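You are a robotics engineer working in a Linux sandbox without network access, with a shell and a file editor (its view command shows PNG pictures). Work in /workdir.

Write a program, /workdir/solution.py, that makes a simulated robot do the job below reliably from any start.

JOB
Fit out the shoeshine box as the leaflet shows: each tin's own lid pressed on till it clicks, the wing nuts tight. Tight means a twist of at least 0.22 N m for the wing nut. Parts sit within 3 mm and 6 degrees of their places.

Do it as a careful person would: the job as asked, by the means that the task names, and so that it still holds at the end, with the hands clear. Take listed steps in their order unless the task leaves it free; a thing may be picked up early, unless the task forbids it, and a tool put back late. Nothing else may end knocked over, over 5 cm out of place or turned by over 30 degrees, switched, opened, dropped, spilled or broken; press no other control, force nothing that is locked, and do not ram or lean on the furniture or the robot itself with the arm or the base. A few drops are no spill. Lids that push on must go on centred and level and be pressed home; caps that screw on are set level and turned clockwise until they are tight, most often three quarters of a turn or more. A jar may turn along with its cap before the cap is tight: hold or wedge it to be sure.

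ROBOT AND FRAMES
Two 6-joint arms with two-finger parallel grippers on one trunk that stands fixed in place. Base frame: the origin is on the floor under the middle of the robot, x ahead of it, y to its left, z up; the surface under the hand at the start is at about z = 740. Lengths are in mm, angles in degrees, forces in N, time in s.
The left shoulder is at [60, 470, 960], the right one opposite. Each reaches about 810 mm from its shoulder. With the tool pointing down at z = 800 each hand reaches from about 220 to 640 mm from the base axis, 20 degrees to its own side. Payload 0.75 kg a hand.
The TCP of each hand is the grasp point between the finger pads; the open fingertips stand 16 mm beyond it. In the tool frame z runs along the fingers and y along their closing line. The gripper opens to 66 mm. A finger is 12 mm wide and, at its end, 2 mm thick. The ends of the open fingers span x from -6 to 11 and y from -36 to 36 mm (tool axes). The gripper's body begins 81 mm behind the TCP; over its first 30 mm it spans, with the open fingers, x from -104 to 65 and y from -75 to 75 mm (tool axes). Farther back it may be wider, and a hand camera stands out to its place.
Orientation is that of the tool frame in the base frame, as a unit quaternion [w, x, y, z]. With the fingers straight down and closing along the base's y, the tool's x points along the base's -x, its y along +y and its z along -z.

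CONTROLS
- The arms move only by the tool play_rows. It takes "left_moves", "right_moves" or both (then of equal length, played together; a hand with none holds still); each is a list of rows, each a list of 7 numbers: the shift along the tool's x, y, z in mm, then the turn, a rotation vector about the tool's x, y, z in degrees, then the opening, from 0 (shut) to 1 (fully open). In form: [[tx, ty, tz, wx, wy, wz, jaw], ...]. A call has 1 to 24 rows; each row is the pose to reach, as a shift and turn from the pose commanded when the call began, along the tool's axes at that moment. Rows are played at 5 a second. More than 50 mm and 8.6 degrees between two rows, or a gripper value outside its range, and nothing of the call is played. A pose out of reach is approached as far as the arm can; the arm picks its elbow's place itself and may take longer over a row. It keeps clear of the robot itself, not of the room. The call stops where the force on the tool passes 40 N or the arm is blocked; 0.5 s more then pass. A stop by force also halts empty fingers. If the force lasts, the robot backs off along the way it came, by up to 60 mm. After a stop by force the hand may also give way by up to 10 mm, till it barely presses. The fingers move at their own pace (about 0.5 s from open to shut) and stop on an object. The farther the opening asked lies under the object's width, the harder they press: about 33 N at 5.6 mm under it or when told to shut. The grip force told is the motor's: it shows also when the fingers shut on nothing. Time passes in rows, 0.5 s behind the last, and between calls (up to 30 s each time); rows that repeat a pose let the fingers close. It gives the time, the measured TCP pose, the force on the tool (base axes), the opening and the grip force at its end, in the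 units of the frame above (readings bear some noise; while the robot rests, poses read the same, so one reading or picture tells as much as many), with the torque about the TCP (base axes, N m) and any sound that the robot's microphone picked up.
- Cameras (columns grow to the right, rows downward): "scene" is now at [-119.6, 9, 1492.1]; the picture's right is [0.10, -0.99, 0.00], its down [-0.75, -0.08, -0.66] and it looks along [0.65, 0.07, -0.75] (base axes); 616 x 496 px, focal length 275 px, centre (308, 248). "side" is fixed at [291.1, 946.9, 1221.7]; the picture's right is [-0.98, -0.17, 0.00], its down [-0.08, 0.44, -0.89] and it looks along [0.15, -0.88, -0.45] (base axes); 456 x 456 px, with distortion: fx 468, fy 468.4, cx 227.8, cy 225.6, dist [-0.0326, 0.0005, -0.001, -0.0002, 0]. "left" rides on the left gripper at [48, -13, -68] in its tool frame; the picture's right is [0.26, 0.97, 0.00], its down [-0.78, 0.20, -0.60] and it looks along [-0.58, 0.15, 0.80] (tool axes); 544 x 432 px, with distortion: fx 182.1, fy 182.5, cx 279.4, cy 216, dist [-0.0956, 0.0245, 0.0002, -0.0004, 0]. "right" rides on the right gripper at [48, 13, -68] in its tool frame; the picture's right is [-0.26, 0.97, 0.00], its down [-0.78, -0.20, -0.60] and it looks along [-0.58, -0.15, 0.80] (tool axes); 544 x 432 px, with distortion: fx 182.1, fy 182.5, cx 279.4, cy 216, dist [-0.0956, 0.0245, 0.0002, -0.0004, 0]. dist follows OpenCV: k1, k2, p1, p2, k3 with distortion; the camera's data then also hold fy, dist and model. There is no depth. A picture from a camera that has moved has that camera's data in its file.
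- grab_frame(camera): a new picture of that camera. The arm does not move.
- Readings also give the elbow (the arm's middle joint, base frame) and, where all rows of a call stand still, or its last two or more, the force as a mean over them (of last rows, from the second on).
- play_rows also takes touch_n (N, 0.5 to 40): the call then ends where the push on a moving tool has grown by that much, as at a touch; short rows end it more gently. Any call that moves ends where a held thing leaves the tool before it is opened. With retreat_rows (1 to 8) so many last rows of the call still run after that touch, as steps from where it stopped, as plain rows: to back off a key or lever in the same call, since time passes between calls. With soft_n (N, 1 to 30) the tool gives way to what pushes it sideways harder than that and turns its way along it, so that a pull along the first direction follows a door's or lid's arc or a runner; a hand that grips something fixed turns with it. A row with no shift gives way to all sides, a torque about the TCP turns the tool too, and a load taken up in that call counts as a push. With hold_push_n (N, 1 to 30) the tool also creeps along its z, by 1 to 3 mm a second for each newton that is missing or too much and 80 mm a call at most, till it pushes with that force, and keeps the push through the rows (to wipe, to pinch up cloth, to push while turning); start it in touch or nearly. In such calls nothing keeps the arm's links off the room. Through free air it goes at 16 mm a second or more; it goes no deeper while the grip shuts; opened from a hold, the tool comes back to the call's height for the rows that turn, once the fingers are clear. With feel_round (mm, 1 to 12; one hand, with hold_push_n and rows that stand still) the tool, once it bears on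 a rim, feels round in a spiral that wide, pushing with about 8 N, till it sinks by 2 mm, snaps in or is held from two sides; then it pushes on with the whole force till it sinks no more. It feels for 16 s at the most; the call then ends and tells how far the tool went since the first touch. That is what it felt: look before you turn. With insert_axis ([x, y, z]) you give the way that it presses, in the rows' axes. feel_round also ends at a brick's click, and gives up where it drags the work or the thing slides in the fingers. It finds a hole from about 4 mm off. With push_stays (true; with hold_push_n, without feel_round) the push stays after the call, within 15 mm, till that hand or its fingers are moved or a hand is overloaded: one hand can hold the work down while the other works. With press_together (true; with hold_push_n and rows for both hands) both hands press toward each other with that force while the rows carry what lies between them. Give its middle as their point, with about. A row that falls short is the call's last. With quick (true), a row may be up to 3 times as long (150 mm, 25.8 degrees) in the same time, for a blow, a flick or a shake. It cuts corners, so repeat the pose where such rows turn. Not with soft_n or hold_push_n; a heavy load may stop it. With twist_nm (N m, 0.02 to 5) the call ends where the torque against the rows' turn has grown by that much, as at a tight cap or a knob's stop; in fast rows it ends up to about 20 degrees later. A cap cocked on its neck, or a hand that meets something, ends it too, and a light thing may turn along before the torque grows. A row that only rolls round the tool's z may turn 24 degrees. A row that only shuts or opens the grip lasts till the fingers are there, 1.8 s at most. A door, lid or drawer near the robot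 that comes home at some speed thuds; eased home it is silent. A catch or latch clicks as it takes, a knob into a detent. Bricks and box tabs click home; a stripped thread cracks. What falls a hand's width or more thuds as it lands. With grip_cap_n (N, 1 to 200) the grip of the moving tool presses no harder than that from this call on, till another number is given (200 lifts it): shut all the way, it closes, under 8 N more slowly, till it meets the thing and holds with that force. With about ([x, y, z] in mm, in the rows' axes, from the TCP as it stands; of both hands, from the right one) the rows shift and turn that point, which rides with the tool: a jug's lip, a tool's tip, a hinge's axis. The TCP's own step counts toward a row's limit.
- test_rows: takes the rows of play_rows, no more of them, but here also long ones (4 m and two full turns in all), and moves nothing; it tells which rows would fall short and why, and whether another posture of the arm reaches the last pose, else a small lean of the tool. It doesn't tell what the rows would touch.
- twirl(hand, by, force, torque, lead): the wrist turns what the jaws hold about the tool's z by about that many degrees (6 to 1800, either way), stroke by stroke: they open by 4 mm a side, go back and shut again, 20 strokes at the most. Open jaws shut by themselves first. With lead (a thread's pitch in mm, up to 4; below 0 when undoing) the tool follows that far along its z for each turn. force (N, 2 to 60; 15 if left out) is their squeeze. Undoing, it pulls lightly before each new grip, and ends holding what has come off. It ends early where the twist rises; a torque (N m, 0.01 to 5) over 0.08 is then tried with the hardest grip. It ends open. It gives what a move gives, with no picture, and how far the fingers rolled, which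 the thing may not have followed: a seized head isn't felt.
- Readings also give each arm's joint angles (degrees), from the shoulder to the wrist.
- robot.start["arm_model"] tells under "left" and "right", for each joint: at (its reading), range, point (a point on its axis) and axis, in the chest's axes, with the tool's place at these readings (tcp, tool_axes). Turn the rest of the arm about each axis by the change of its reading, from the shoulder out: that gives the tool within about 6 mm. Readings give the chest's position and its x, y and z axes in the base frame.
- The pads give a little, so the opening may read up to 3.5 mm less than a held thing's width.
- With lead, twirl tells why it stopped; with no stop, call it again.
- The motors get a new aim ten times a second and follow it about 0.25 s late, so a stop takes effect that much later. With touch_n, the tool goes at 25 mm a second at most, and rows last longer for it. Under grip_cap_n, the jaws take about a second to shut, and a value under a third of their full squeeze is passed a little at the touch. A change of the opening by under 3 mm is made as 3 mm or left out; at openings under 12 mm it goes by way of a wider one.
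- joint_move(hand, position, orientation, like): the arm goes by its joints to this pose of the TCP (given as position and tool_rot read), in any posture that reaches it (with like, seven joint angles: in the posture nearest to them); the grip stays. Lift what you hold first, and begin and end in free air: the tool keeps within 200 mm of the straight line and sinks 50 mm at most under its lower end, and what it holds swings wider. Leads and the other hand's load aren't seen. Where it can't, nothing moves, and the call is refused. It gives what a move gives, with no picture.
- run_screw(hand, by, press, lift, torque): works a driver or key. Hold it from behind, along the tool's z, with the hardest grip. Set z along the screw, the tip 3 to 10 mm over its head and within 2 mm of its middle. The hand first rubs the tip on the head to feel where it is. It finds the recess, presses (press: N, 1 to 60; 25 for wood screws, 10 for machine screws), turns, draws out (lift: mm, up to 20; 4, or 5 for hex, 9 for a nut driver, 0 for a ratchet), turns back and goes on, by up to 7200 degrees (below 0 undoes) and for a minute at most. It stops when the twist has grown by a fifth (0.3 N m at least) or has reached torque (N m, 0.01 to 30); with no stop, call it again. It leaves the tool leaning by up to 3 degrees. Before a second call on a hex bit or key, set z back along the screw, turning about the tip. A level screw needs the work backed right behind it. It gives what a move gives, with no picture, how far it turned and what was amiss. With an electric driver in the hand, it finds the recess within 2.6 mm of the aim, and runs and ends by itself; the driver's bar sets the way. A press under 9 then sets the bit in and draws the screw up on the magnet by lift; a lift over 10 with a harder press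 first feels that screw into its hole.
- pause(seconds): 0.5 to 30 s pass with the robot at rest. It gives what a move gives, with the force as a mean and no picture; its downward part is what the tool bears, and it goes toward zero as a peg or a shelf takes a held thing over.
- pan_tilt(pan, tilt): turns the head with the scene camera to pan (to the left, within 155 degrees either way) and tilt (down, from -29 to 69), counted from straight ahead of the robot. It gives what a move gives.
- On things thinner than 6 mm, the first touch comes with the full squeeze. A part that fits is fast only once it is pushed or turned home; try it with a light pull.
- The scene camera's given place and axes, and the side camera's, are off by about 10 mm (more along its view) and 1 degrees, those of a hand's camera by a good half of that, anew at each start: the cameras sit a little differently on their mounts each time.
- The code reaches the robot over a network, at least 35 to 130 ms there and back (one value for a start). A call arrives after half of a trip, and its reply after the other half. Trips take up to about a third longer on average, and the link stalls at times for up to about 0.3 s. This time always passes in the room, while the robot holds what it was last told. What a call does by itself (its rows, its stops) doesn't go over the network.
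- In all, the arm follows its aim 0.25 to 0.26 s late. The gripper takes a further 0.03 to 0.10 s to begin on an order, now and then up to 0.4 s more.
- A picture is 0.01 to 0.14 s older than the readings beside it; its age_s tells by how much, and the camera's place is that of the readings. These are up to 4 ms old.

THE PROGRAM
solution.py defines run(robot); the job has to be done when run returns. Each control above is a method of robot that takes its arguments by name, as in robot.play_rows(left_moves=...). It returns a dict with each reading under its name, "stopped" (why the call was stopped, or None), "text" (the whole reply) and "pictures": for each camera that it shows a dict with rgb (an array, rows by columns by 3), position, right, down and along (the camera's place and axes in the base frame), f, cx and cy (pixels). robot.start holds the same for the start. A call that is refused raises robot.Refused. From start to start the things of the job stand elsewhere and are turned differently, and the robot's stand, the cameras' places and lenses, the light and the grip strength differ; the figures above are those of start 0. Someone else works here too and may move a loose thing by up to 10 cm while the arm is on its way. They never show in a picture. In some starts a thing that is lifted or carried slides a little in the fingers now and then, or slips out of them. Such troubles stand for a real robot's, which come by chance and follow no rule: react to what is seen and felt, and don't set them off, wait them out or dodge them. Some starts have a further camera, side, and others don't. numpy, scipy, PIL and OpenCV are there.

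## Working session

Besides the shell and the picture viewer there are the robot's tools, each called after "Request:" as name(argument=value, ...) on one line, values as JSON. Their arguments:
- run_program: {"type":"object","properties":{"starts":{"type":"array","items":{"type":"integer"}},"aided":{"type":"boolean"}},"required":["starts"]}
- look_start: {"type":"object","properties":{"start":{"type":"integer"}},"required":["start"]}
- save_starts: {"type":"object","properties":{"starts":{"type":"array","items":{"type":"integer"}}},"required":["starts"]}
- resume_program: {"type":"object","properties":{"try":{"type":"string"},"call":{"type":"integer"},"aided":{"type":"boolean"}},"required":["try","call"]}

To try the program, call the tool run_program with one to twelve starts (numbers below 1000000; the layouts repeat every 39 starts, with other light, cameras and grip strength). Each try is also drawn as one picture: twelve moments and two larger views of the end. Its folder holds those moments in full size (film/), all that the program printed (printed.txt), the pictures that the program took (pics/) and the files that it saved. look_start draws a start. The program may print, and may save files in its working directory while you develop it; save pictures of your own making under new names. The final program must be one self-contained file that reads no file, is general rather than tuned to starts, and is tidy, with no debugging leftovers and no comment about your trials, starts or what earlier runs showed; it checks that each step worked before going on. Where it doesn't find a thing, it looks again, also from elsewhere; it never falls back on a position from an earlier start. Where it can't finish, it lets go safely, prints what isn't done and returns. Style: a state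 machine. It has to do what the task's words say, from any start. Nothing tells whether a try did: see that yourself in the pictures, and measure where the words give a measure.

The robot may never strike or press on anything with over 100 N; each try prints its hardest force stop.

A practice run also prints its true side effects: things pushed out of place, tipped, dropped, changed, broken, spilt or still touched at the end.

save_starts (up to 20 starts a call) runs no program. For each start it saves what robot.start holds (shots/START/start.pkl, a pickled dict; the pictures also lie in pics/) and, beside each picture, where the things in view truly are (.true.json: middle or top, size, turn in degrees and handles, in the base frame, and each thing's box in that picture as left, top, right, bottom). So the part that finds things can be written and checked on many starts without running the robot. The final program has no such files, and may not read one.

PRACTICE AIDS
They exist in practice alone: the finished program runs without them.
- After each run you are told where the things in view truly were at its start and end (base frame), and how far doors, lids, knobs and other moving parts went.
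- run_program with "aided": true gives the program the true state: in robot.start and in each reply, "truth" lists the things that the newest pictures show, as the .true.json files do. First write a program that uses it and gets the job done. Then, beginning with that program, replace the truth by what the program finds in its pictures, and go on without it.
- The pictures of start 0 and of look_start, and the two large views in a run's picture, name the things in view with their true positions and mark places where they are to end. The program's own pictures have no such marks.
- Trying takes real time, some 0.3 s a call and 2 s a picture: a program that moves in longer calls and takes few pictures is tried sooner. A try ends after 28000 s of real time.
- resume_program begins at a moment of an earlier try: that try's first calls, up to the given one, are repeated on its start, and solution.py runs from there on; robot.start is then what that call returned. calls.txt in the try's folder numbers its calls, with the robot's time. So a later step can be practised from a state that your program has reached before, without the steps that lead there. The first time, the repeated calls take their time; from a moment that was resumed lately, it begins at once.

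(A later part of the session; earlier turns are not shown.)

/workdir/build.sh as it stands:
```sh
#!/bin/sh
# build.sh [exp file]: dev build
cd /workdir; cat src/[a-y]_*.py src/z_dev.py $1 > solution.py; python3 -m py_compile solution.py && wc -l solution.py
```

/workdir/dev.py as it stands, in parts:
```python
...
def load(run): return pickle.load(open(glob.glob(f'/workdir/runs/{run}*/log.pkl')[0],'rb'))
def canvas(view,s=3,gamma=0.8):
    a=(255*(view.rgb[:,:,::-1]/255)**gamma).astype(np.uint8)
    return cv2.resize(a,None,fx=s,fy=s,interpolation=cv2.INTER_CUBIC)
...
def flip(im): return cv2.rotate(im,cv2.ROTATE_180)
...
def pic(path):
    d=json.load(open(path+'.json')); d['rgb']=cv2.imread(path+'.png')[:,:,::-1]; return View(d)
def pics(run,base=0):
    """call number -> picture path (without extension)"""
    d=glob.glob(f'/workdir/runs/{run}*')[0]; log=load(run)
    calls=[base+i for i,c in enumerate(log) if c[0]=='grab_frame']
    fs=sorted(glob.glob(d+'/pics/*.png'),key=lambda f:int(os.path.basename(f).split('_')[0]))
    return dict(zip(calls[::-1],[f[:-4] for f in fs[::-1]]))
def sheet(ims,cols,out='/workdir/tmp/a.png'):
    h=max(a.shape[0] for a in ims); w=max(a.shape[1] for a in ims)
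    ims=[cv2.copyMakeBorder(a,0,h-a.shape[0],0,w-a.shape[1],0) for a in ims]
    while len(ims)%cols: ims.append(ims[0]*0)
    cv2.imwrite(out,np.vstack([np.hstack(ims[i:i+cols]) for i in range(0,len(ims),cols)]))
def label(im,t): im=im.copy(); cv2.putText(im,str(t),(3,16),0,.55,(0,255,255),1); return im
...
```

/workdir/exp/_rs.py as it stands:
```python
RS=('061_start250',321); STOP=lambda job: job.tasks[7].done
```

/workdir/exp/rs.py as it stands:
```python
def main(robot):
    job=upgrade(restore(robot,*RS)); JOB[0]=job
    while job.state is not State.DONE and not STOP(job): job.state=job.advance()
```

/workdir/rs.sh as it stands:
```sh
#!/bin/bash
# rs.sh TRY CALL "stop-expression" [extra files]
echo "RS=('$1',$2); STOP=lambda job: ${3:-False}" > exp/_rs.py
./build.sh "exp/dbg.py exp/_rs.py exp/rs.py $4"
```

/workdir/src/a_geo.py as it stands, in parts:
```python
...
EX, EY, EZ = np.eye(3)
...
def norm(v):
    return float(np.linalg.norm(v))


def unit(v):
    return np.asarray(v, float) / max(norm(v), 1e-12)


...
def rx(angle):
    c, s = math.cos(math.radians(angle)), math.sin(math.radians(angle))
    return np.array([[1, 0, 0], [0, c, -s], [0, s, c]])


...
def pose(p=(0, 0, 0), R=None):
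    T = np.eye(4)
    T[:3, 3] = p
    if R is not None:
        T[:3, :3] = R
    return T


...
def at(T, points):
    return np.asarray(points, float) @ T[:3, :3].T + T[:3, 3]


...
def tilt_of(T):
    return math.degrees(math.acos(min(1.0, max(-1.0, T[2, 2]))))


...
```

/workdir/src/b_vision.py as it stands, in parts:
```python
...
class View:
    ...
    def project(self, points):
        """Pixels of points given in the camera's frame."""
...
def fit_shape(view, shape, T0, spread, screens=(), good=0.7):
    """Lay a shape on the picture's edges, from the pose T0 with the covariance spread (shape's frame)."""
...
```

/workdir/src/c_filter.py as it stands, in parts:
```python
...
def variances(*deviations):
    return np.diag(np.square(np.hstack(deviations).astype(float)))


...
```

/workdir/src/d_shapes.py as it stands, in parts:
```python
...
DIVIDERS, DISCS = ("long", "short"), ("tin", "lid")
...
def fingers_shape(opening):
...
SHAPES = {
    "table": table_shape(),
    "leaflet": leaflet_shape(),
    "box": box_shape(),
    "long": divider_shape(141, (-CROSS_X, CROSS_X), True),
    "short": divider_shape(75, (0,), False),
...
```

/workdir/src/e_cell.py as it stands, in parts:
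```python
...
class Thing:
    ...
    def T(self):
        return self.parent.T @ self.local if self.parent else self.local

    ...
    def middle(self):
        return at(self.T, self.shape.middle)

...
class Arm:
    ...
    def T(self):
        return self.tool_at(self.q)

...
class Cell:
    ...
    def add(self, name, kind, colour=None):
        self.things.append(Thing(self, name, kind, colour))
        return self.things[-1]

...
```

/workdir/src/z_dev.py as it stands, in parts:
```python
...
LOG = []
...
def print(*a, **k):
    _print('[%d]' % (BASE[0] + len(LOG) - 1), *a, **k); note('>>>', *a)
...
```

Request:
resume_program(try="061_start250", call=321, aided=true)

```text
start 250: the program ran to its end; ended at 750 s after 115 calls; force stops 0; side effects: none; picture: runs/062_start250/film.png
truly, at the start (base frame, mm): shoeshine box middle [492.0, 50.0, 815.0], turned -90.0 degrees; long divider middle [473.0, -178.0, 764.0], turned -8.0 degrees; short divider middle [468.0, -220.0, 764.0], turned -8.0 degrees; short divider middle [462.0, -262.0, 764.0], turned -8.0 degrees; small black polish tin middle [420.0, 395.0, 751.0], turned -170.0 degrees; small brown polish tin middle [436.0, 532.0, 751.0], turned -154.0 degrees; small neutral polish tin middle [384.0, 294.0, 751.0], turned 156.0 degrees; blue-capped bottle middle [470.0, 290.0, 784.0], turned -160.0 degrees; red-capped bottle middle [318.0, 423.0, 784.0], turned 143.0 degrees; round dauber middle [619.0, -276.0, 782.0], turned -160.0 degrees; round dauber middle [612.0, -86.0, 782.0], turned -138.0 degrees; footrest bar middle [285.0, 21.0, 748.0], turned -90.0 degrees; rubber-topped foot pad middle [710.0, -412.0, 753.0], turned -72.0 degrees; black tin lid middle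 [316.0, 540.0, 745.0], turned 52.0 degrees; brown tin lid middle [633.0, 345.0, 745.0], turned 119.0 degrees; neutral tin lid middle [520.0, 399.0, 745.0], turned 23.0 degrees
truly, at the end (base frame, mm): shoeshine box middle [439.0, 61.0, 815.0], turned -95.0 degrees; long divider middle [438.0, 61.0, 770.0], turned 85.0 degrees; short divider middle [442.0, 108.0, 770.0], turned -5.0 degrees; short divider middle [434.0, 14.0, 770.0], turned -5.0 degrees; small black polish tin middle [407.0, 159.0, 756.0], turned 34.0 degrees; small brown polish tin middle [399.0, 65.0, 756.0], turned 23.0 degrees; small neutral polish tin middle [392.0, -28.0, 756.0], turned -140.0 degrees; blue-capped bottle middle [470.0, 290.0, 784.0], turned -160.0 degrees; red-capped bottle middle [318.0, 423.0, 784.0], turned 143.0 degrees; round dauber middle [619.0, -276.0, 782.0], turned -160.0 degrees; round dauber middle [612.0, -86.0, 782.0], turned -138.0 degrees; footrest bar middle [285.0, 21.0, 748.0], turned -90.0 degrees; rubber-topped foot pad middle [710.0, -412.0, 753.0], turned -72.0 degrees; black tin lid middle [407.0, 159.0, 764.0], turned -31.0 degrees; brown tin lid middle [399.0, 65.0, 764.0], turned 83.0 degrees; neutral tin lid middle [520.0, 399.0, 745.0], turned 23.0 degrees
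[436] calls 116 real 175 cpu 30
```

```bash
cd /workdir && grep -v " look " runs/062_start250/trace.txt | head -50; ./rs.sh 061_start254 712 "job.tasks[15].done"
```

```text
== [321-321] t557 cpu0 RECOVER -> LOOK_OVER 
== [321-323] t562 cpu0 LOOK_OVER -> PLAN missing ['neutral tin']
== [323-323] t562 cpu0 PLAN -> TRACE 
[326]   locate neutral tin 2 merit 1.28 (459.4 544.9 750.7) tilt 179 yaw 61 (3, 3, 0.7, 2, 2, 5) cpu 2 true [([457.0, 547.0, 751.0], 180)]
[329]   locate neutral tin 3 merit 1.33 (458.8 544.4 751.2) tilt 179 yaw 79 (3, 3, 0.7, 2, 2, 5) cpu 9 true [([457.0, 547.0, 751.0], 180)]
== [323-329] t578 cpu13 TRACE -> LOOK_OVER 
== [329-331] t592 cpu0 LOOK_OVER -> PLAN 
== [331-331] t592 cpu4 PLAN -> APPROACH neutral tin at (459.5 545.0 742.4) -> box left cost 6.7 lean 20 drop 8
== [331-333] t601 cpu0 APPROACH -> PICK 
== [333-340] t608 cpu0 PICK -> INSERT 
== [340-355] t629 cpu2 INSERT -> VERIFY 
[358]   verify tin 0.83 0.95 0.89 0.92 d (-2.3 -0.5 0.4 0.0 -0.3 -0.0)
== [355-358] t634 cpu1 VERIFY -> CHECK (2.3 0.4 0.3) true in box (92.8 -39.1 5.0) tilt 180
== [358-358] t634 cpu0 CHECK -> LOOK_OVER 
== [358-360] t640 cpu0 LOOK_OVER -> PLAN 
== [360-360] t640 cpu2 PLAN -> APPROACH black lid at (317.9 536.8 740.0) -> box left cost 1.3 lean 20 drop 8
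== [360-362] t648 cpu0 APPROACH -> PICK 
== [362-368] t654 cpu0 PICK -> INSERT 
== [368-383] t673 cpu1 INSERT -> VERIFY 
[384]   verify lid 1.05 1.06 d (-1.1 0.1 -0.0 -0.1 -0.2 -0.0)
== [383-384] t673 cpu0 VERIFY -> CHECK (1.4 -0.0 0.2) true in box (-95.8 -40.5 20.0) tilt 0
== [384-384] t673 cpu0 CHECK -> PRESS 
[395]    !! play_rows None ['heard: snap']
== [384-397] t694 cpu1 PRESS -> VERIFY 
[398]   verify lid 0.94 0.97 d (0.1 -0.5 -0.4 0.0 0.1 -0.0)
== [397-398] t694 cpu0 VERIFY -> CHECK (0.3 -0.4 0.1) true in box (-94.8 -40.4 19.0) tilt 0
== [398-398] t694 cpu0 CHECK -> LOOK_OVER 
== [398-401] t703 cpu0 LOOK_OVER -> PLAN 
== [401-401] t703 cpu1 PLAN -> APPROACH brown lid at (635.2 341.6 740.0) -> box left cost 0.3 lean 10 drop 8
== [401-403] t708 cpu0 APPROACH -> PICK 
== [403-410] t720 cpu0 PICK -> INSERT 
== [410-423] t735 cpu1 INSERT -> VERIFY 
[424]   verify lid 0.97 0.99 d (0.9 1.2 -0.1 -0.0 0.0 -0.0)
== [423-424] t735 cpu0 VERIFY -> CHECK (1.5 -0.1 0.0) true in box (0.4 -39.1 20.0) tilt 0
== [424-424] t735 cpu0 CHECK -> PRESS 
[433]    !! play_rows None ['heard: snap']
== [424-435] t749 cpu1 PRESS -> VERIFY 
[436]   verify lid 1.01 1.05 d (-0.6 0.2 -0.4 -0.1 0.0 0.0)
== [435-436] t749 cpu1 VERIFY -> CHECK (0.5 -0.4 0.1) true in box (-0.5 -40.2 19.0) tilt 0
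== [436-436] t749 cpu0 CHECK -> LOOK_OVER 
>>> calls 116 real 175 cpu 30
3441 solution.py
```

Request:
resume_program(try="061_start254", call=712, aided=true)

```text
start 254: the program ran to its end; ended at 1490 s after 189 calls; force stops 0; side effects: none; picture: runs/063_start254/film.png
truly, at the start (base frame, mm): shoeshine box middle [568.0, 119.0, 815.0], turned -171.0 degrees; long divider middle [466.0, -193.0, 764.0], turned -5.0 degrees; short divider middle [463.0, -235.0, 764.0], turned -5.0 degrees; short divider middle [459.0, -277.0, 764.0], turned -5.0 degrees; small black polish tin middle [571.0, 443.0, 751.0], turned 30.0 degrees; small brown polish tin middle [458.0, 423.0, 751.0], turned 51.0 degrees; small neutral polish tin middle [590.0, 342.0, 751.0], turned -156.0 degrees; blue-capped bottle middle [420.0, 558.0, 784.0], turned -96.0 degrees; red-capped bottle middle [688.0, 289.0, 784.0], turned -65.0 degrees; round dauber middle [697.0, -87.0, 782.0], turned 129.0 degrees; round dauber middle [730.0, -404.0, 782.0], turned 48.0 degrees; footrest bar middle [355.0, 50.0, 748.0], turned -90.0 degrees; rubber-topped foot pad middle [579.0, -454.0, 756.0], turned 116.0 degrees; black tin lid middle [324.0, 527.0, 745.0], turned 166.0 degrees; brown tin lid middle [463.0, 300.0, 745.0], turned -83.0 degrees; neutral tin lid middle [351.0, 421.0, 745.0], turned -68.0 degrees
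truly, at the end (base frame, mm): shoeshine box middle [432.0, 56.0, 815.0], turned -75.0 degrees; long divider middle [432.0, 56.0, 770.0], turned 105.0 degrees; short divider middle [420.0, 101.0, 770.0], turned 15.0 degrees; short divider middle [444.0, 10.0, 770.0], turned -165.0 degrees; small black polish tin middle [369.0, 138.0, 756.0], turned -154.0 degrees; small brown polish tin middle [394.0, 46.0, 756.0], turned 91.0 degrees; small neutral polish tin middle [419.0, -46.0, 756.0], turned 165.0 degrees; blue-capped bottle middle [444.0, 157.0, 789.0], turned -171.0 degrees; red-capped bottle middle [494.0, -27.0, 789.0], turned -100.0 degrees; round dauber middle [464.0, 86.0, 787.0], turned 134.0 degrees; round dauber middle [475.0, 46.0, 787.0], turned 58.0 degrees; footrest bar middle [432.0, 55.0, 870.0], turned 105.0 degrees; rubber-topped foot pad middle [579.0, -454.0, 756.0], turned 116.0 degrees; black tin lid middle [369.0, 138.0, 764.0], turned 106.0 degrees; brown tin lid middle [394.0, 46.0, 764.0], turned -67.0 degrees; neutral tin lid middle [419.0, -46.0, 764.0], turned -175.0 degrees
[901] calls 190 real 254 cpu 20
```

```bash
cd /workdir && grep -v " look " runs/063_start254/trace.txt | cut -c1-200 | head -40; ls runs/062_start250/pics | head -20; cat tmp/ov.py | head -40; grep -n '"tin"' src/d_*.py
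```

```text
== [712-712] t1172 cpu0 RECOVER -> LOOK_OVER 
== [712-714] t1177 cpu0 LOOK_OVER -> PLAN missing ['wing nut']
== [714-714] t1177 cpu0 PLAN -> TRACE 
[717]   locate wing nut 2 merit 1.34 (325.5 -72.2 747.0) tilt 99 yaw 23 (3, 3, 0.7, 2, 2, 5) cpu 4 true []
== [714-717] t1183 cpu4 TRACE -> LOOK_OVER 
== [717-719] t1192 cpu0 LOOK_OVER -> PLAN 
== [719-719] t1192 cpu0 PLAN -> APPROACH wing nut at (316.7 -76.0 748.4) -> None right cost 6.7 lean 88 drop None
== [719-724] t1204 cpu0 APPROACH -> PICK 
== [724-732] t1213 cpu0 PICK -> PLAN 
== [732-732] t1213 cpu0 PLAN -> LAY_DOWN 
== [732-741] t1235 cpu1 LAY_DOWN -> LOOK_OVER 
== [741-743] t1238 cpu0 LOOK_OVER -> PLAN missing ['wing nut']
== [743-743] t1238 cpu0 PLAN -> TRACE 
[746]   locate wing nut 2 merit 1.36 (497.1 -514.7 747.6) tilt 99 yaw 158 (3, 3, 0.7, 2, 2, 5) cpu 3 true []
== [743-746] t1242 cpu4 TRACE -> LOOK_OVER 
== [746-748] t1250 cpu0 LOOK_OVER -> PLAN 
== [748-748] t1250 cpu0 PLAN -> APPROACH wing nut at (506.7 -518.3 749.3) -> None right cost 4.9 lean 88 drop None
== [748-751] t1255 cpu0 APPROACH -> PICK 
== [751-758] t1263 cpu0 PICK -> PLAN 
== [758-758] t1263 cpu0 PLAN -> LAY_DOWN 
== [758-765] t1274 cpu1 LAY_DOWN -> LOOK_OVER 
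== [765-767] t1277 cpu0 LOOK_OVER -> PLAN missing ['wing nut']
== [767-767] t1277 cpu0 PLAN -> TRACE 
[770]   locate wing nut 2 merit 1.32 (502.3 -512.0 749.7) tilt 0 yaw -45 (3, 3, 0.02, 0.02, 0.02, 15) cpu 3 true []
== [767-770] t1282 cpu3 TRACE -> LOOK_OVER 
== [770-772] t1288 cpu0 LOOK_OVER -> PLAN 
== [772-772] t1288 cpu0 PLAN -> APPROACH wing nut at (502.3 -512.0 740.0) -> box right cost 2.6 lean 0 drop 0
== [772-775] t1296 cpu0 APPROACH -> PICK 
== [775-781] t1302 cpu0 PICK -> INSERT 
== [781-801] t1336 cpu1 INSERT -> VERIFY 
== [801-801] t1336 cpu0 VERIFY -> SCREW (0.2 5.9 0.2) 
[891]    !! play_rows stopped in row 14 (right hand): the torque grew by the amount asked; the commanded pose is now the measured one ['stopped in row 14 (right hand): the torque grew by the amount as
[897]   tighten idle -0.03 from -0.02 to -0.43 in 9 deg True
== [801-901] t1490 cpu2 SCREW -> LOOK_OVER (464.2 -90.3 877.6) 
>>> calls 190 real 254 cpu 20
364_scene.json
364_scene.png
365_scene.json
365_scene.png
367_left.json
367_left.png
370_left.json
370_left.png
373_scene.json
373_scene.png
375_left.json
375_left.png
377_left.json
377_left.png
382_left.json
382_left.png
385_left.json
385_left.png
387_left.json
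387_left.png
from dev import *
# ov.py RUN "calls" cols scale [kinds] : red = prior, green = fit
run=sys.argv[1]; calls=eval(sys.argv[2]); cols=int(sys.argv[3]); s=float(sys.argv[4]); kinds=sys.argv[5].split(',') if len(sys.argv)>5 else None
base,items=pickle.load(open(glob.glob(f'/workdir/runs/{run}*/items.pkl')[0],'rb')); P=pics(run,base); ims=[]
for c in calls:
    v=pic(P[c]); im=canvas(v,s); box=None
    for it in items:
        if it['call']!=c or kinds is None or it['kind'] not in kinds: continue
        sc=[(SHAPES[k],T,0.3) for k,T in it['others']]+([(fingers_shape(round(max(0,it['arm'][0]))),it['arm'][1],0.7)] if it['arm'] else [])
        if os.environ.get('PRIOR','1')=='1': draw(im,v,SHAPES[it['kind']],it['T0'],sc,(0,0,255))
        if it['T'] is not None: draw(im,v,SHAPES[it['kind']],it['T'],sc,(0,255,0))
        box=v.project(at(it['T0'],SHAPES[it['kind']].middle[None]))[0]
    w=int(os.environ.get('CROP',0))
    if w and box is not None:
        u,vv=(box*s).astype(int); h=int(w*s); im=np.pad(im,((h,h),(h,h),(0,0)))[max(vv,0):max(vv,0)+2*h,max(u,0):max(u,0)+2*h]
    if 'scene' not in P[c]: im=flip(im)
    ims.append(label(im,c))
sheet(ims,cols)
src/d_shapes.py:9:DIVIDERS, DISCS = ("long", "short"), ("tin", "lid")
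src/d_shapes.py:246:    "tin": tin_shape(),
src/d_skins.py:36:RESTS = {"long": [(90, 90)], "short": [(90, 90)], "tin": [(180, 0), (90, 0)], "lid": [(180, 0)], "bottle": [(90, 0)],
src/d_skins.py:87:        self.glossy = kind in ("tin", "lid", "nut")
src/d_skins.py:214:    if kind == "tin":
```

```bash
cd /workdir && grep -n "def tin_shape" -A14 src/d_shapes.py; sed -n 200,228p src/d_skins.py; grep " look " runs/062_start250/trace.txt | head -24 | cut -c1-150; PRIOR=0 CROP=50 ./py tmp/ov.py 062_start250 "[326,329,333,335]" 4 3 tin
```

```text
67:def tin_shape():
68-    s = Shape()
69-    s.cone(27.65, 0, 27.65, 13.6)
70-    s.cone(26.8, 13.6, 26.8, 21.2)
71-    for radius, z, weight in ((27.2, 0, 1), (27.65, 13.6, 0.5), (26.8, 21.2, 0.8)):
72-        s.ring(radius, z, weight=weight)
73-    s.well(26.0, 22, 19, weight=0.8)
74-    return s.done()
75-
76-
77-def lid_shape():
78-    s = Shape()
79-    s.cone(28.7, 0, 28.7, 9.2)
80-    s.cone(28.7, 9.2, 27.6, 10.2, weight=0)
81-    for radius, z, weight in ((29.1, 0, 1), (28.7, 9.2, 0.5), (27.6, 10.2, 0.5)):
        for scale in (0.5, 0.25, 0.12):
            jitter = RANDOM.normal(size=(60, 4)) * vec(pitch, pitch, 10 * (len(heights) > 1), min(swing, skin.turns)) * scale
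            group = np.vstack([group, np.resize(group, jitter.shape) + jitter])
            votes = poll(sights, skin, group)
            group = group[np.argsort(-votes)[:6]]
        found.append((float(votes.max()), flat(*group[0]) @ skin.rest))
    return [entry for entry in found if entry[0] > max(vote for vote, _ in found) - 0.3]


DISC_PAINTS = {"black": ("black", "black", "lacquer"), "brown": ("brown", "brown", "tan"), "neutral": ("steel", "cream", "ivory")}


@functools.lru_cache(maxsize=None)
def skin_of(kind, colour=None, rest=UPRIGHT):
    if kind == "tin":
        band, polish, lacquer = DISC_PAINTS[colour]
        return Skin(kind, rest, ((0.01, lacquer), (13, band), (99, "steel")), ((99, polish),))
    if kind == "lid":
        lacquer = DISC_PAINTS[colour][2]
        bands = (0.01, "tinplate"), (99, lacquer if rest[0] > 45 else None)
        return Skin(kind, rest, bands, ((0 if colour == "neutral" else 14, None), (99, lacquer)))
    if kind == "bottle":
        body = "white" if colour == "blue" else "brown"
        return Skin(kind, rest, ((12, body), (45, None), (65, body), (99, colour)))
    if kind == "dauber":
        return Skin(kind, rest, ((68.3, "beech"), (99, "bristle")))
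    if kind == "pad":
        return Skin(kind, rest, ((21, "teak"), (99, "black")))
    return Skin(kind, rest, ((999, PLAIN_PAINTS[kind]),), count=160 if kind in ("box", "leaflet") else 80)
[326]   look l box 0.81/52 d (0.2 0.0 -0.0 0.0 -0.0 -0.0)  w66.0
[329]   look l box 0.84/120 d (0.0 -0.0 0.0 0.0 0.0 -0.0)  w66.0
[333]   look l tin 0.54/96W d (0.8 -1.9 0.3 1.5 -0.2 -0.0)  w66.0
[335]   look l tin 0.52/99 d (-0.2 0.3 -0.1 0.4 -0.1 -0.0)  w66.0
[340]   look l tin 0.46/94 d (1.3 -0.1 -1.5 -0.5 -1.8 -0.1)  w53.3
[343]   look l box 0.77/234 tin 0.58/91W d (1.8 0.3 -0.8 0.4 1.1 0.0) seat (1.6 0.6 47.0) tilt 1.2 w53.3
[345]   look l box 0.77/200 tin 0.56/92 d (0.0 0.0 0.0 0.1 -0.0 -0.0) seat (-1.4 3.4 18.4) tilt 0.3 w53.3
[347]   look l box 0.76/167 tin 0.54/89 d (-0.1 -0.1 0.1 -0.1 0.2 -0.0) seat (-0.2 0.6 10.1) tilt 0.4 w53.3
[356]   look l box 0.77/284 d (0.0 0.1 -0.0 0.0 0.0 -0.0)  w57.4
[358]   look l box 0.79/246 d (0.1 -0.3 0.0 -0.0 0.0 0.1)  w66.0
[362]   look l lid 0.89/109 d (0.1 0.3 -0.0 0.0 0.0 0.0)  w66.0
[364]   look l lid 0.89/114 d (-0.0 -0.0 0.0 0.0 0.0 0.0)  w66.0
[368]   look l lid 0.88/112 d (1.0 0.7 -0.1 0.1 -0.2 -0.0)  w56.7
[371]   look l box 0.82/192 lid 0.83/112 d (-0.0 0.0 -0.0 0.0 0.1 0.0) seat (-0.1 1.0 45.2) tilt 0.1 w56.7
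[373]   look l box 0.84/165 lid 0.81/111 d (0.0 -0.0 -0.0 -0.1 0.1 -0.0) seat (-0.4 1.3 19.5) tilt 0.1 w56.7
[375]   look l box 0.82/150 lid 0.82/111 d (-0.0 -0.0 -0.0 -0.0 0.0 -0.0) seat (-0.7 0.6 11.2) tilt 0.1 w56.7
[384]   look l box 0.82/247 d (0.0 -0.1 -0.0 0.0 -0.0 -0.0)  w66.0
[388]   look l box 0.81/193 d (0.0 0.2 0.0 -0.0 -0.0 -0.0)  w0.0
[390]   look l box 0.81/157 d (0.1 -0.1 0.0 0.0 0.0 0.1)  w0.0
[398]   look l box 0.77/219 d (0.1 -0.1 -0.0 0.0 0.0 0.0)  w0.0
[403]   look l lid 0.88/110 d (0.0 -0.1 -0.0 -0.0 0.0 -0.0)  w65.7
[405]   look l lid 0.90/115 d (-0.0 0.2 0.0 0.0 -0.0 -0.0)  w65.7
[410]   look l lid 0.91/116 d (-0.3 -0.0 0.1 0.3 -0.3 0.0)  w56.7
[412]   look l box 0.81/286 lid 0.89/116 d (-0.0 -0.0 0.0 -0.1 -0.1 -0.0) seat (0.5 1.1 45.9) tilt 0.1 w56.7
```

View /workdir/tmp/a.png

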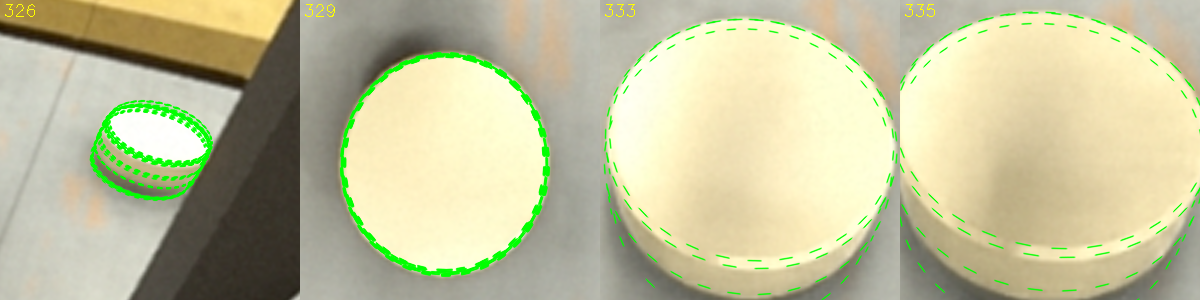

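```bash
cd /workdir && for s in 246 247 248 249 250 251 253 255 256 257; do awk -v s=$s '/APPROACH neutral tin/{f=1;next} f&&/look/{print s,$0; n++; if(n==2)exit}' runs/061_start$s/trace.txt | cut -c1-70; done; cat > tmp/nt.py <<'EOF'
from dev import *
ims=[]
for run in sys.argv[1:]:
    base,items=pickle.load(open(glob.glob(f'/workdir/runs/{run}*/items.pkl')[0],'rb')); P=pics(run,base)
    its=[it for it in items if it['name']=='neutral tin' and it['arm'] and it['T'] is not None and not it['held'] and norm(it['T'][:3,3])<150]
    if not its: continue
    it=its[0]; v=pic(P[it['call']]); s=2; im=canvas(v,s)
    box=v.project(at(it['T0'],SHAPES[it['kind']].middle[None]))[0]
    u,vv=(box*s).astype(int); h=int(70*s); im=np.pad(im,((h,h),(h,h),(0,0)))[max(vv,0):max(vv,0)+2*h,max(u,0):max(u,0)+2*h]
    ims.append(label(flip(im),'%s %.2f'%(run[-3:],it['score'])))
sheet(ims,5)
EOF
./py tmp/nt.py 061_start24{6,7,8,9} 061_start25{0,1,3,5,6,7}
```

```text
246 [272]   look l box - bar 0.92/36 tin 0.70/96 d (0.2 -0.1 -0.0 -0.0
246 [274]   look l tin 0.74/99 d (0.1 -0.0 -0.0 -0.0 0.0 -0.0)  w66.0
247 [309]   look l box - bar 0.90/87 tin 0.74/99 d (0.4 0.1 -0.0 -0.0 
247 [311]   look l tin 0.77/101 d (0.2 0.0 -0.0 -0.0 0.0 -0.0)  w66.0
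248 [31]   look l box 0.85/79 bar - tin 0.66/88 d (0.1 0.2 -0.0 0.0 0.
248 [33]   look l tin 0.67/90 d (0.1 0.1 0.0 -0.0 0.0 -0.0)  w66.0
249 [51]   look r box 0.83/310 bar 0.83/67 tin 0.71/90 d (-0.1 -0.0 0.
249 [53]   look r tin 0.76/92 d (0.4 -0.6 0.0 -0.0 0.0 -0.0)  w66.0
250 [314]   look l box 0.89/123 bar 0.86/86 tin 0.76/96 d (-0.0 -0.0 0
250 [316]   look l tin 0.77/98 d (-0.0 -0.1 -0.0 0.0 -0.0 -0.0)  w66.0
251 [53]   look l box 0.91/89 bar 0.96/103 tin 0.69/88 d (0.0 -0.0 -0.
251 [55]   look l tin 0.70/89 d (-0.1 0.3 -0.0 -0.0 -0.0 0.0)  w66.1
253 [311]   look l box 0.84/64 tin 0.73/97 d (-0.2 0.1 -0.0 0.0 -0.0 0
253 [313]   look l tin 0.74/98 d (0.1 -0.0 -0.0 0.0 -0.0 0.0)  w66.0
255 [316]   look l box 0.79/47 bar 0.88/99 tin 0.49/83W d (0.0 0.0 0.0
255 [324]   look l box 0.79/124 d (-0.0 0.0 -0.0 0.0 0.0 0.1)  w66.0
256 [32]   look l box 0.90/33 bar 0.95/43 tin 0.60/90 d (0.1 -0.0 -0.0
256 [34]   look l tin 0.73/90 d (-0.1 0.1 0.0 -0.0 -0.0 0.0)  w66.0
257 [288]   look l tin 0.49/71 d (0.0 0.0 0.0 0.0 0.0 0.0)  w66.0
257 [293]   look l box 0.91/43 d (-0.1 0.1 0.0 -0.0 -0.0 -0.0)  w66.0Traceback (most recent call last):
  File "/workdir/tmp/nt.py", line 1, in <module>
    from dev import *
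  File "/workdir/dev.py", line 2, in <module>
    for _f in sorted(glob.glob(os.environ.get('SRC','/workdir/src')+'/[a-y]_*.py')): exec(compile(open(_f).read(),_f,'exec'))
                                                                                     ~~~~^^^^^^^^^^^^^^^^^^^^^^^^^^^^^^^^^^^^
  File "/workdir/src/a_geo.py", line 10, in <module>
    from scipy.optimize import linear_sum_assignment
    from ._optimize import *
    from scipy.linalg import cholesky, issymmetric, LinAlgError
    from ._cythonized_array_utils import *
  File "scipy/linalg/_cythonized_array_utils.pyx", line 11, in init scipy.linalg._cythonized_array_utils
    from scipy._lib._array_api import (Array, array_namespace, is_lazy_array,
                                       is_numpy, is_marray, xp_result_device,
                                       xp_size, xp_result_type)
    from scipy._lib.array_api_compat import (
    ...<11 lines>...
    )
    from numpy import *  # noqa: F403  # pyright: ignore[reportWildcardImportFromLibrary]
    ^^^^^^^^^^^^^^^^^^^
  File "<frozen importlib._bootstrap>", line 1418, in _handle_fromlist
  File "<frozen importlib._bootstrap>", line 1420, in _handle_fromlist
    import numpy.f2py as f2py
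    from . import diagnose, f2py2e
    from . import (
    ...<8 lines>...
    )
    from .crackfortran import markoutercomma
    from pathlib import Path
    from ._local import *
    import ntpath
  File "<frozen importlib._bootstrap>", line 1360, in _find_and_load
  File "<frozen importlib._bootstrap>", line 1331, in _find_and_load_unlocked
  File "<frozen importlib._bootstrap>", line 935, in _load_unlocked
  File "<frozen importlib._bootstrap>", line 1176, in exec_module
  File "<frozen ntpath>", line 172, in <module>
  File "/workdir/tmp/nt.py", line 4, in <module>
    base,items=pickle.load(open(glob.glob(f'/workdir/runs/{run}*/items.pkl')[0],'rb')); P=pics(run,base)
                                                                                          ^^^^
NameError: name 'pics' is not defined
```

View /workdir/tmp/a.png

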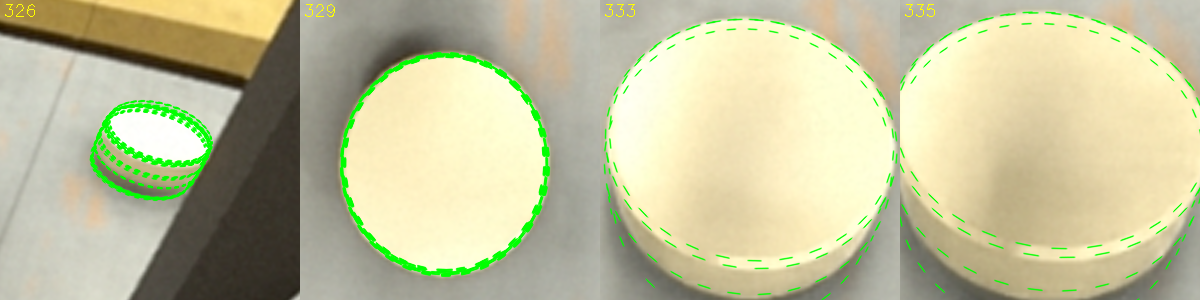

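```bash
cd /workdir && mv tmp/nt.py tmp/ntin.py; rm -f tmp/__pycache__/nt.*; ./py tmp/ntin.py 061_start24{6,7,8,9} 061_start25{0,1,3,5,6,7}
```

```text
(no output)
```

View /workdir/tmp/a.png

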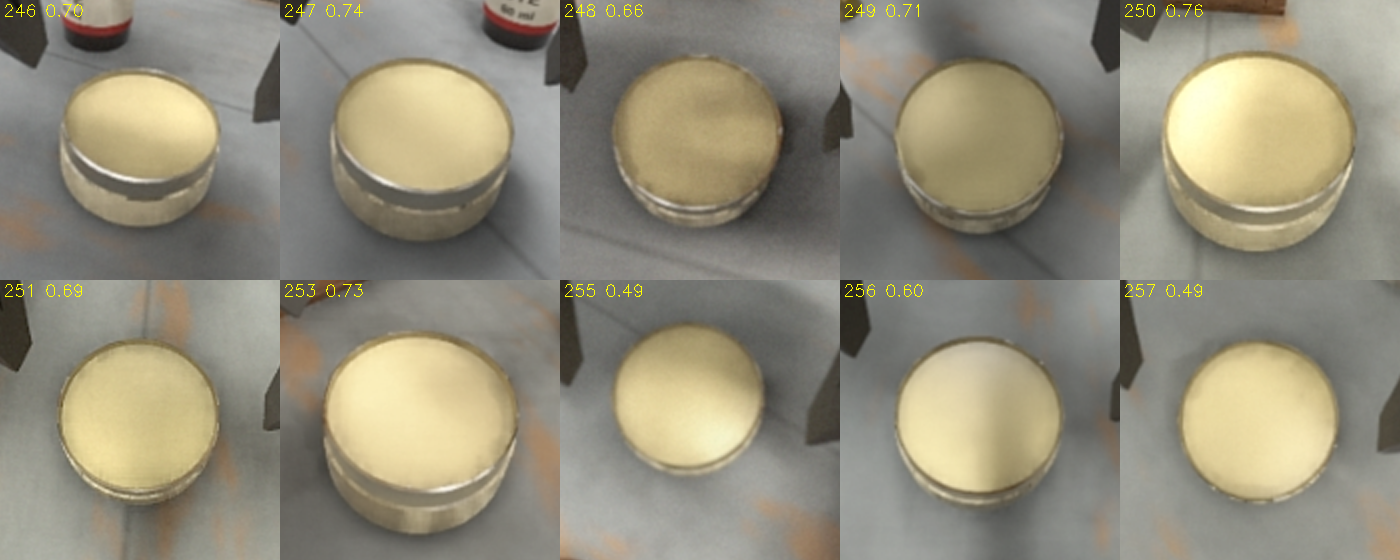

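```bash
cd /workdir && cat tmp/ud2.py; ls -d runs/06[0-3]* runs/05[4-9]*; grep -l "tilt 180" runs/*/trace.txt; grep -n "def fit_shape" -A42 src/b_vision.py
```

```text
from lo import *
def thing_of(job,name): return next(t for t in job.things if t.name==name)
def both(job,th,c,V):
    out=[]
    for tilt in (0,180):
        r=[job.finder.rate(th,None,flat(*c,TABLE_Z)@resting(th.kind,tilt,0),LYING,vs)[0] for vs in [V]+[[v] for v in V]]
        out.append(' '.join('%.2f'%x for x in r))
    return ' | '.join(out)
S=[('black tin',[70,72,74],(640,-309)),('black lid',[112,114,117],(294,-265)),('brown tin',[158,160,162],(414,-565)),('brown lid',[202,204,207],(653,-430)),('neutral lid',[259,261,264],(355,-356))]
if __name__=='__main__':
  for name,calls,c in S:
    job=ck('052_start195',266); V=views_at(job,'052_start195',calls); th=thing_of(job,name); th.local=None
    print('flipped',name,both(job,th,c,V),flush=True)
  job=ck('045_start194',247); th=next(t for t in job.things if t.lost); V=views_at(job,'045_start194',[250,254]); 
  m,T,d=job.finder.locate(th,V,th.last[:3,3]); print(m,T[:3,3]); print('upright',th.name,both(job,th,T[:2,3],V))
runs/054_start240
runs/055_start240
runs/056_start190
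runs/057_start143
runs/058_start143
runs/059_start143
runs/060_start195
runs/061_start246
runs/061_start247
runs/061_start248
runs/061_start249
runs/061_start250
runs/061_start251
runs/061_start252
runs/061_start253
runs/061_start254
runs/061_start255
runs/061_start256
runs/061_start257
runs/062_start250
runs/063_start254
runs/043_start145/trace.txt
runs/044_start187/trace.txt
runs/044_start190/trace.txt
runs/044_start191/trace.txt
runs/045_start194/trace.txt
runs/048_start194/trace.txt
runs/052_start195/trace.txt
runs/053_start240/trace.txt
runs/053_start244/trace.txt
runs/059_start143/trace.txt
runs/060_start195/trace.txt
runs/061_start255/trace.txt
runs/062_start250/trace.txt
295:def fit_shape(view, shape, T0, spread, screens=(), good=0.7):
296-    """Lay a shape on the picture's edges, from the pose T0 with the covariance spread (shape's frame)."""
297-    T, prior, best = T0, np.linalg.inv(spread), None
298-    for _ in range(3):
299-        rows = seen_pieces(view, shape, T, screens)[0]
300-        if len(rows) < 6:
301-            break
302-        rows = rows[np.sort(RANDOM.permutation(len(rows))[:300])]
303-        slopes = Edges(view, rows, T, 1).jacobian
304-        typical = np.percentile(np.sqrt(((slopes @ spread) * slopes).sum(1)), 80)
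305-        if typical > 1.0:
306-            reach = min(45, math.ceil(3 * typical) + 2)
307-            T = T @ step(search_moves(Edges(view, rows, T, reach), spread, -unstep(inv(T0) @ T), reach))
308-        fit = settle_shape(view, shape, T, T0, prior, screens)
309-        if fit and (best is None or fit.score > best.score):
310-            best = fit
311-        if not fit or best.score > good or typical < 4.0:
312-            break
313-        T = fit.T
314-    return best
```

```bash
cd /workdir && cat dev.py | head -60; cat > tmp/ud3.py <<'EOF'
from dev import *
out=[]
for run in sys.argv[1:]:
    d=glob.glob(f'/workdir/runs/{run}*')[0]
    base,items=pickle.load(open(d+'/items.pkl','rb')); P=pics(run,base); LOG=pickle.load(open(d+'/log.pkl','rb'))
    seen=set()
    for it in items[::-1]:
        if it['kind'] not in DISCS or not it['arm'] or it['T'] is None or it['held'] or (it['call'],it['name']) in seen: continue
        sh=SHAPES[it['kind']]; T=it['T']; dist=norm(at(T,sh.middle)); W=it['cam']@T
        if dist>260 or it['score']<0.4: continue
        tr=[t for t in LOG[it['call']-base][2].get('truth',[]) if it['name'].split()[0] in t['name'] and (('lid' in t['name'])==(it['kind']=='lid')) and ('tin' in t['name'])]
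        if not tr or norm((at(W,sh.middle)-tr[0]['centre'])[:2])>12 or tr[0]['foot_top_z'][0]>742 or 10<tr[0]['tilt']<170: continue
        seen.add((it['call'],it['name']))
        if it['call']<28 and base==0: continue
        if tilt_of(W)>90: T=T@pose(EZ*sh.high[2],rx(180))
        v=pic(P[it['call']]); sc=[(SHAPES[k],S,0.3) for k,S in it['others']]+[(fingers_shape(round(max(0,it['arm'][0]))),it['arm'][1],0.7)]
        r=[]
        for U in (T,T@pose(EZ*sh.high[2],rx(180))):
            f=fit_shape(v,sh,U,variances(1.5,1.5,0.7,1,1,0.1),sc,0.7); r.append((f.score,f.amount) if f else (0,0))
        ang=math.degrees(math.acos(-unit(at(T,sh.middle))@T[:3,2]))
        out.append((it['name'],tr[0]['tilt']>90,ang,dist,r[0][0],r[1][0],r[0][1],run,it['call']))
pickle.dump(out,open('/workdir/tmp/ud3.pkl','wb'))
for name in sorted({o[0] for o in out}):
    print(name)
    for o in sorted([o for o in out if o[0]==name and o[1]],key=lambda o:o[2]): print('   FLIPPED ang %.0f d %.0f up %.2f down %.2f diff %.2f n%.0f %s %d'%(o[2],o[3],o[4],o[5],o[4]-o[5],o[6],o[7],o[8]))
    for lo,hi in ((0,15),(15,25),(25,35),(35,50),(50,90)):
      for d0,d1 in ((0,150),(150,260)):
        a=np.array([o[4]-o[5] for o in out if o[0]==name and not o[1] and lo<=o[2]<hi and d0<=o[3]<d1 and o[6]>25])
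        if len(a): print('   upright ang %d-%d d<%d n %d diff min %.2f med %.2f max %.2f'%(lo,hi,d1,len(a),a.min(),np.median(a),a.max()))
EOF
time ./py tmp/ud3.py 061_start2{46,47,48,49,50,51,52,53,54,55,56,57} 062_start250 060_start195 052_start195 053_start2{34,35,36,37,38,39,40,41,42,43,44,45}
```

```text
import glob,pickle,sys,os,json,time
for _f in sorted(glob.glob(os.environ.get('SRC','/workdir/src')+'/[a-y]_*.py')): exec(compile(open(_f).read(),_f,'exec'))
sys.path.insert(0,'/workdir/tmp')
from mont import mont
np.set_printoptions(precision=2,suppress=True,linewidth=190)
def rp(o,h):
    q=o[h+'_tool_rot']; return pose(o[h+'_position'],Rotation.from_quat([q[1],q[2],q[3],q[0]]).as_matrix())
def load(run): return pickle.load(open(glob.glob(f'/workdir/runs/{run}*/log.pkl')[0],'rb'))
def canvas(view,s=3,gamma=0.8):
    a=(255*(view.rgb[:,:,::-1]/255)**gamma).astype(np.uint8)
    return cv2.resize(a,None,fx=s,fy=s,interpolation=cv2.INTER_CUBIC)
def draw(im,view,shape,T,screens=(),col=(0,255,0)):
    s=im.shape[1]/view.width
    rows=seen_pieces(view,shape,T,screens)[0]
    a=view.project(at(T,rows[:,:3]-rows[:,3:6]*.6)); b=view.project(at(T,rows[:,:3]+rows[:,3:6]*.6))
    for p,q in zip(a,b): cv2.line(im,tuple(np.rint(((p+.5)*s-.5)*16).astype(int)),tuple(np.rint(((q+.5)*s-.5)*16).astype(int)),col,1,cv2.LINE_AA,4)
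    return im
def flip(im): return cv2.rotate(im,cv2.ROTATE_180)
def adj(T):
    R=T[:3,:3]; A=np.zeros((6,6)); A[:3,:3]=R; A[3:,3:]=R; A[:3,3:]=skew(T[:3,3])@R*math.pi/180; return A
def refine(build,P,free,items,iters=6,verbose=True,blurs=(1.5,1.2,1.0,0.8,0.7,0.7)):
    """items: list of dict(view,T,screens[,spread]); refines params P[free] and poses jointly"""
    for it in range(iters):
        cache={}
        def shapes(kw):
            key=tuple(kw.items())
            if key not in cache: cache[key]=(build(**P,**kw),[build(**{**P,n:P[n]+0.003},**kw) for n in free])
            return cache[key]
        n=len(free); H=np.eye(n)/3.0**2; g=np.zeros(n); keep=[]; tot=0; cnt=0
        for I in items:
            v,T=I['view'],I['T']; shape,alt=shapes(I.get('kw',{}))
            rows,idx=seen_pieces(v,shape,T,I.get('screens',()))
            if len(rows)<6: keep.append(None); continue
            e=Edges(v,rows,T,4); eye=inv(T)[:3,3]
            base=shape.pieces(eye)[0]
            Jp=[]
            for a in alt:
                r2=a.pieces(eye)[0] if len(a.cones) else a.rows
                Jp.append(((r2[idx,:3]-rows[:,:3])/0.003*e.slopes).sum(1) if len(r2)==len(base) else np.zeros(len(rows)))
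            Jp=np.array(Jp).T.reshape(len(rows),n)
            off,tr=e.nearest(np.zeros(6),blurs[min(it,len(blurs)-1)]); w=tr*e.weights/0.7**2
            A=(e.jacobian*w[:,None]).T@e.jacobian+np.linalg.inv(I.get('spread',np.eye(6)*25)); B=(e.jacobian*w[:,None]).T@Jp; b=(e.jacobian*w[:,None]).T@off
            if 'T0' in I: b=b-np.linalg.inv(I['spread'])@unstep(inv(I['T0'])@T)
            Ai=np.linalg.inv(A); H+=(Jp*w[:,None]).T@Jp-B.T@Ai@B; g+=(Jp*w[:,None]).T@off-B.T@Ai@b; keep.append((Ai,B,b))
            tot+=tr@e.weights; cnt+=e.weights.sum()
        d=np.linalg.solve(H,g)*1.3
        for k,nm in enumerate(free): P[nm]+=d[k]
        for I,K in zip(items,keep):
            if K: I['T']=I['T']@step(K[0]@(K[2]-K[1]@d))
    sd=np.sqrt(np.diag(np.linalg.inv(H)))
    if verbose: print('score %.3f'%(tot/cnt),' '.join(f'{n}={P[n]:.2f}({s:.2f})' for n,s in zip(free,sd)))
    return P
def pic(path):
    d=json.load(open(path+'.json')); d['rgb']=cv2.imread(path+'.png')[:,:,::-1]; return View(d)
def pics(run,base=0):
    """call number -> picture path (without extension)"""
    d=glob.glob(f'/workdir/runs/{run}*')[0]; log=load(run)
    calls=[base+i for i,c in enumerate(log) if c[0]=='grab_frame']
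    fs=sorted(glob.glob(d+'/pics/*.png'),key=lambda f:int(os.path.basename(f).split('_')[0]))
    return dict(zip(calls[::-1],[f[:-4] for f in fs[::-1]]))
black lid
   FLIPPED ang 12 d 182 up 0.45 down 0.59 diff -0.15 n80 060_start195 680
   FLIPPED ang 17 d 130 up 0.41 down 0.68 diff -0.27 n100 060_start195 577
   FLIPPED ang 20 d 184 up 0.50 down 0.76 diff -0.27 n80 060_start195 582
   FLIPPED ang 21 d 180 up 0.46 down 0.72 diff -0.26 n81 060_start195 726
   upright ang 0-15 d<150 n 4 diff min -0.09 med 0.03 max 0.32
   upright ang 15-25 d<150 n 9 diff min 0.06 med 0.11 max 0.20
   upright ang 25-35 d<150 n 5 diff min 0.09 med 0.17 max 0.24
   upright ang 35-50 d<150 n 35 diff min 0.11 med 0.22 max 0.27
   upright ang 35-50 d<260 n 1 diff min 0.09 med 0.09 max 0.09
   upright ang 50-90 d<150 n 2 diff min -0.04 med 0.03 max 0.09
black tin
   FLIPPED ang 30 d 131 up 0.51 down 0.68 diff -0.17 n94 060_start195 451
   FLIPPED ang 32 d 117 up 0.57 down 0.74 diff -0.16 n97 060_start195 453
   upright ang 0-15 d<150 n 30 diff min -0.19 med -0.02 max 0.06
   upright ang 15-25 d<150 n 7 diff min -0.04 med 0.02 max 0.13
   upright ang 35-50 d<150 n 6 diff min 0.03 med 0.10 max 0.16
   upright ang 50-90 d<150 n 3 diff min 0.08 med 0.12 max 0.15
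brown lid
   upright ang 0-15 d<260 n 1 diff min 0.11 med 0.11 max 0.11
   upright ang 15-25 d<150 n 30 diff min 0.03 med 0.16 max 0.30
   upright ang 25-35 d<150 n 17 diff min 0.14 med 0.22 max 0.27
   upright ang 35-50 d<150 n 2 diff min 0.17 med 0.20 max 0.22
   upright ang 35-50 d<260 n 2 diff min -0.10 med -0.06 max -0.03
   upright ang 50-90 d<150 n 6 diff min 0.01 med 0.10 max 0.20
brown tin
   FLIPPED ang 19 d 134 up 0.54 down 0.69 diff -0.15 n86 060_start195 499
   FLIPPED ang 25 d 117 up 0.53 down 0.75 diff -0.21 n90 060_start195 501
   upright ang 0-15 d<150 n 1 diff min 0.02 med 0.02 max 0.02
   upright ang 15-25 d<150 n 11 diff min 0.01 med 0.11 max 0.18
   upright ang 25-35 d<150 n 30 diff min 0.02 med 0.15 max 0.24
   upright ang 35-50 d<150 n 3 diff min 0.06 med 0.15 max 0.21
   upright ang 35-50 d<260 n 1 diff min 0.05 med 0.05 max 0.05
   upright ang 50-90 d<150 n 1 diff min 0.12 med 0.12 max 0.12
neutral lid
   upright ang 0-15 d<150 n 4 diff min -0.06 med 0.29 max 0.37
   upright ang 15-25 d<150 n 5 diff min -0.05 med 0.11 max 0.27
   upright ang 25-35 d<150 n 5 diff min -0.02 med 0.09 max 0.19
   upright ang 35-50 d<150 n 27 diff min -0.07 med 0.13 max 0.26
   upright ang 35-50 d<260 n 2 diff min -0.12 med -0.08 max -0.03
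   upright ang 50-90 d<150 n 3 diff min 0.04 med 0.07 max 0.08
neutral tin
   FLIPPED ang 4 d 165 up 0.79 down 0.95 diff -0.17 n68 062_start250 329
   FLIPPED ang 10 d 159 up 0.71 down 0.95 diff -0.24 n68 061_start250 359
   FLIPPED ang 11 d 160 up 0.66 down 0.93 diff -0.28 n70 061_start250 395
   FLIPPED ang 18 d 160 up 0.59 down 0.85 diff -0.26 n81 061_start250 428
   FLIPPED ang 33 d 114 up 0.55 down 0.59 diff -0.04 n96 062_start250 333
   FLIPPED ang 35 d 116 up 0.48 down 0.77 diff -0.28 n96 061_start250 390
   FLIPPED ang 40 d 103 up 0.54 down 0.67 diff -0.13 n98 062_start250 335
   upright ang 0-15 d<150 n 19 diff min -0.18 med 0.02 max 0.13
   upright ang 0-15 d<260 n 6 diff min -0.08 med -0.06 max 0.03
   upright ang 15-25 d<150 n 24 diff min -0.09 med -0.04 max 0.08
   upright ang 15-25 d<260 n 2 diff min -0.15 med -0.12 max -0.09
   upright ang 25-35 d<150 n 10 diff min 0.02 med 0.10 max 0.15
   upright ang 35-50 d<150 n 28 diff min 0.03 med 0.13 max 0.19
   upright ang 35-50 d<260 n 1 diff min -0.00 med -0.00 max -0.00
   upright ang 50-90 d<150 n 1 diff min 0.13 med 0.13 max 0.13
real	0m38.861s
user	0m36.309s
sys	0m1.283s
```

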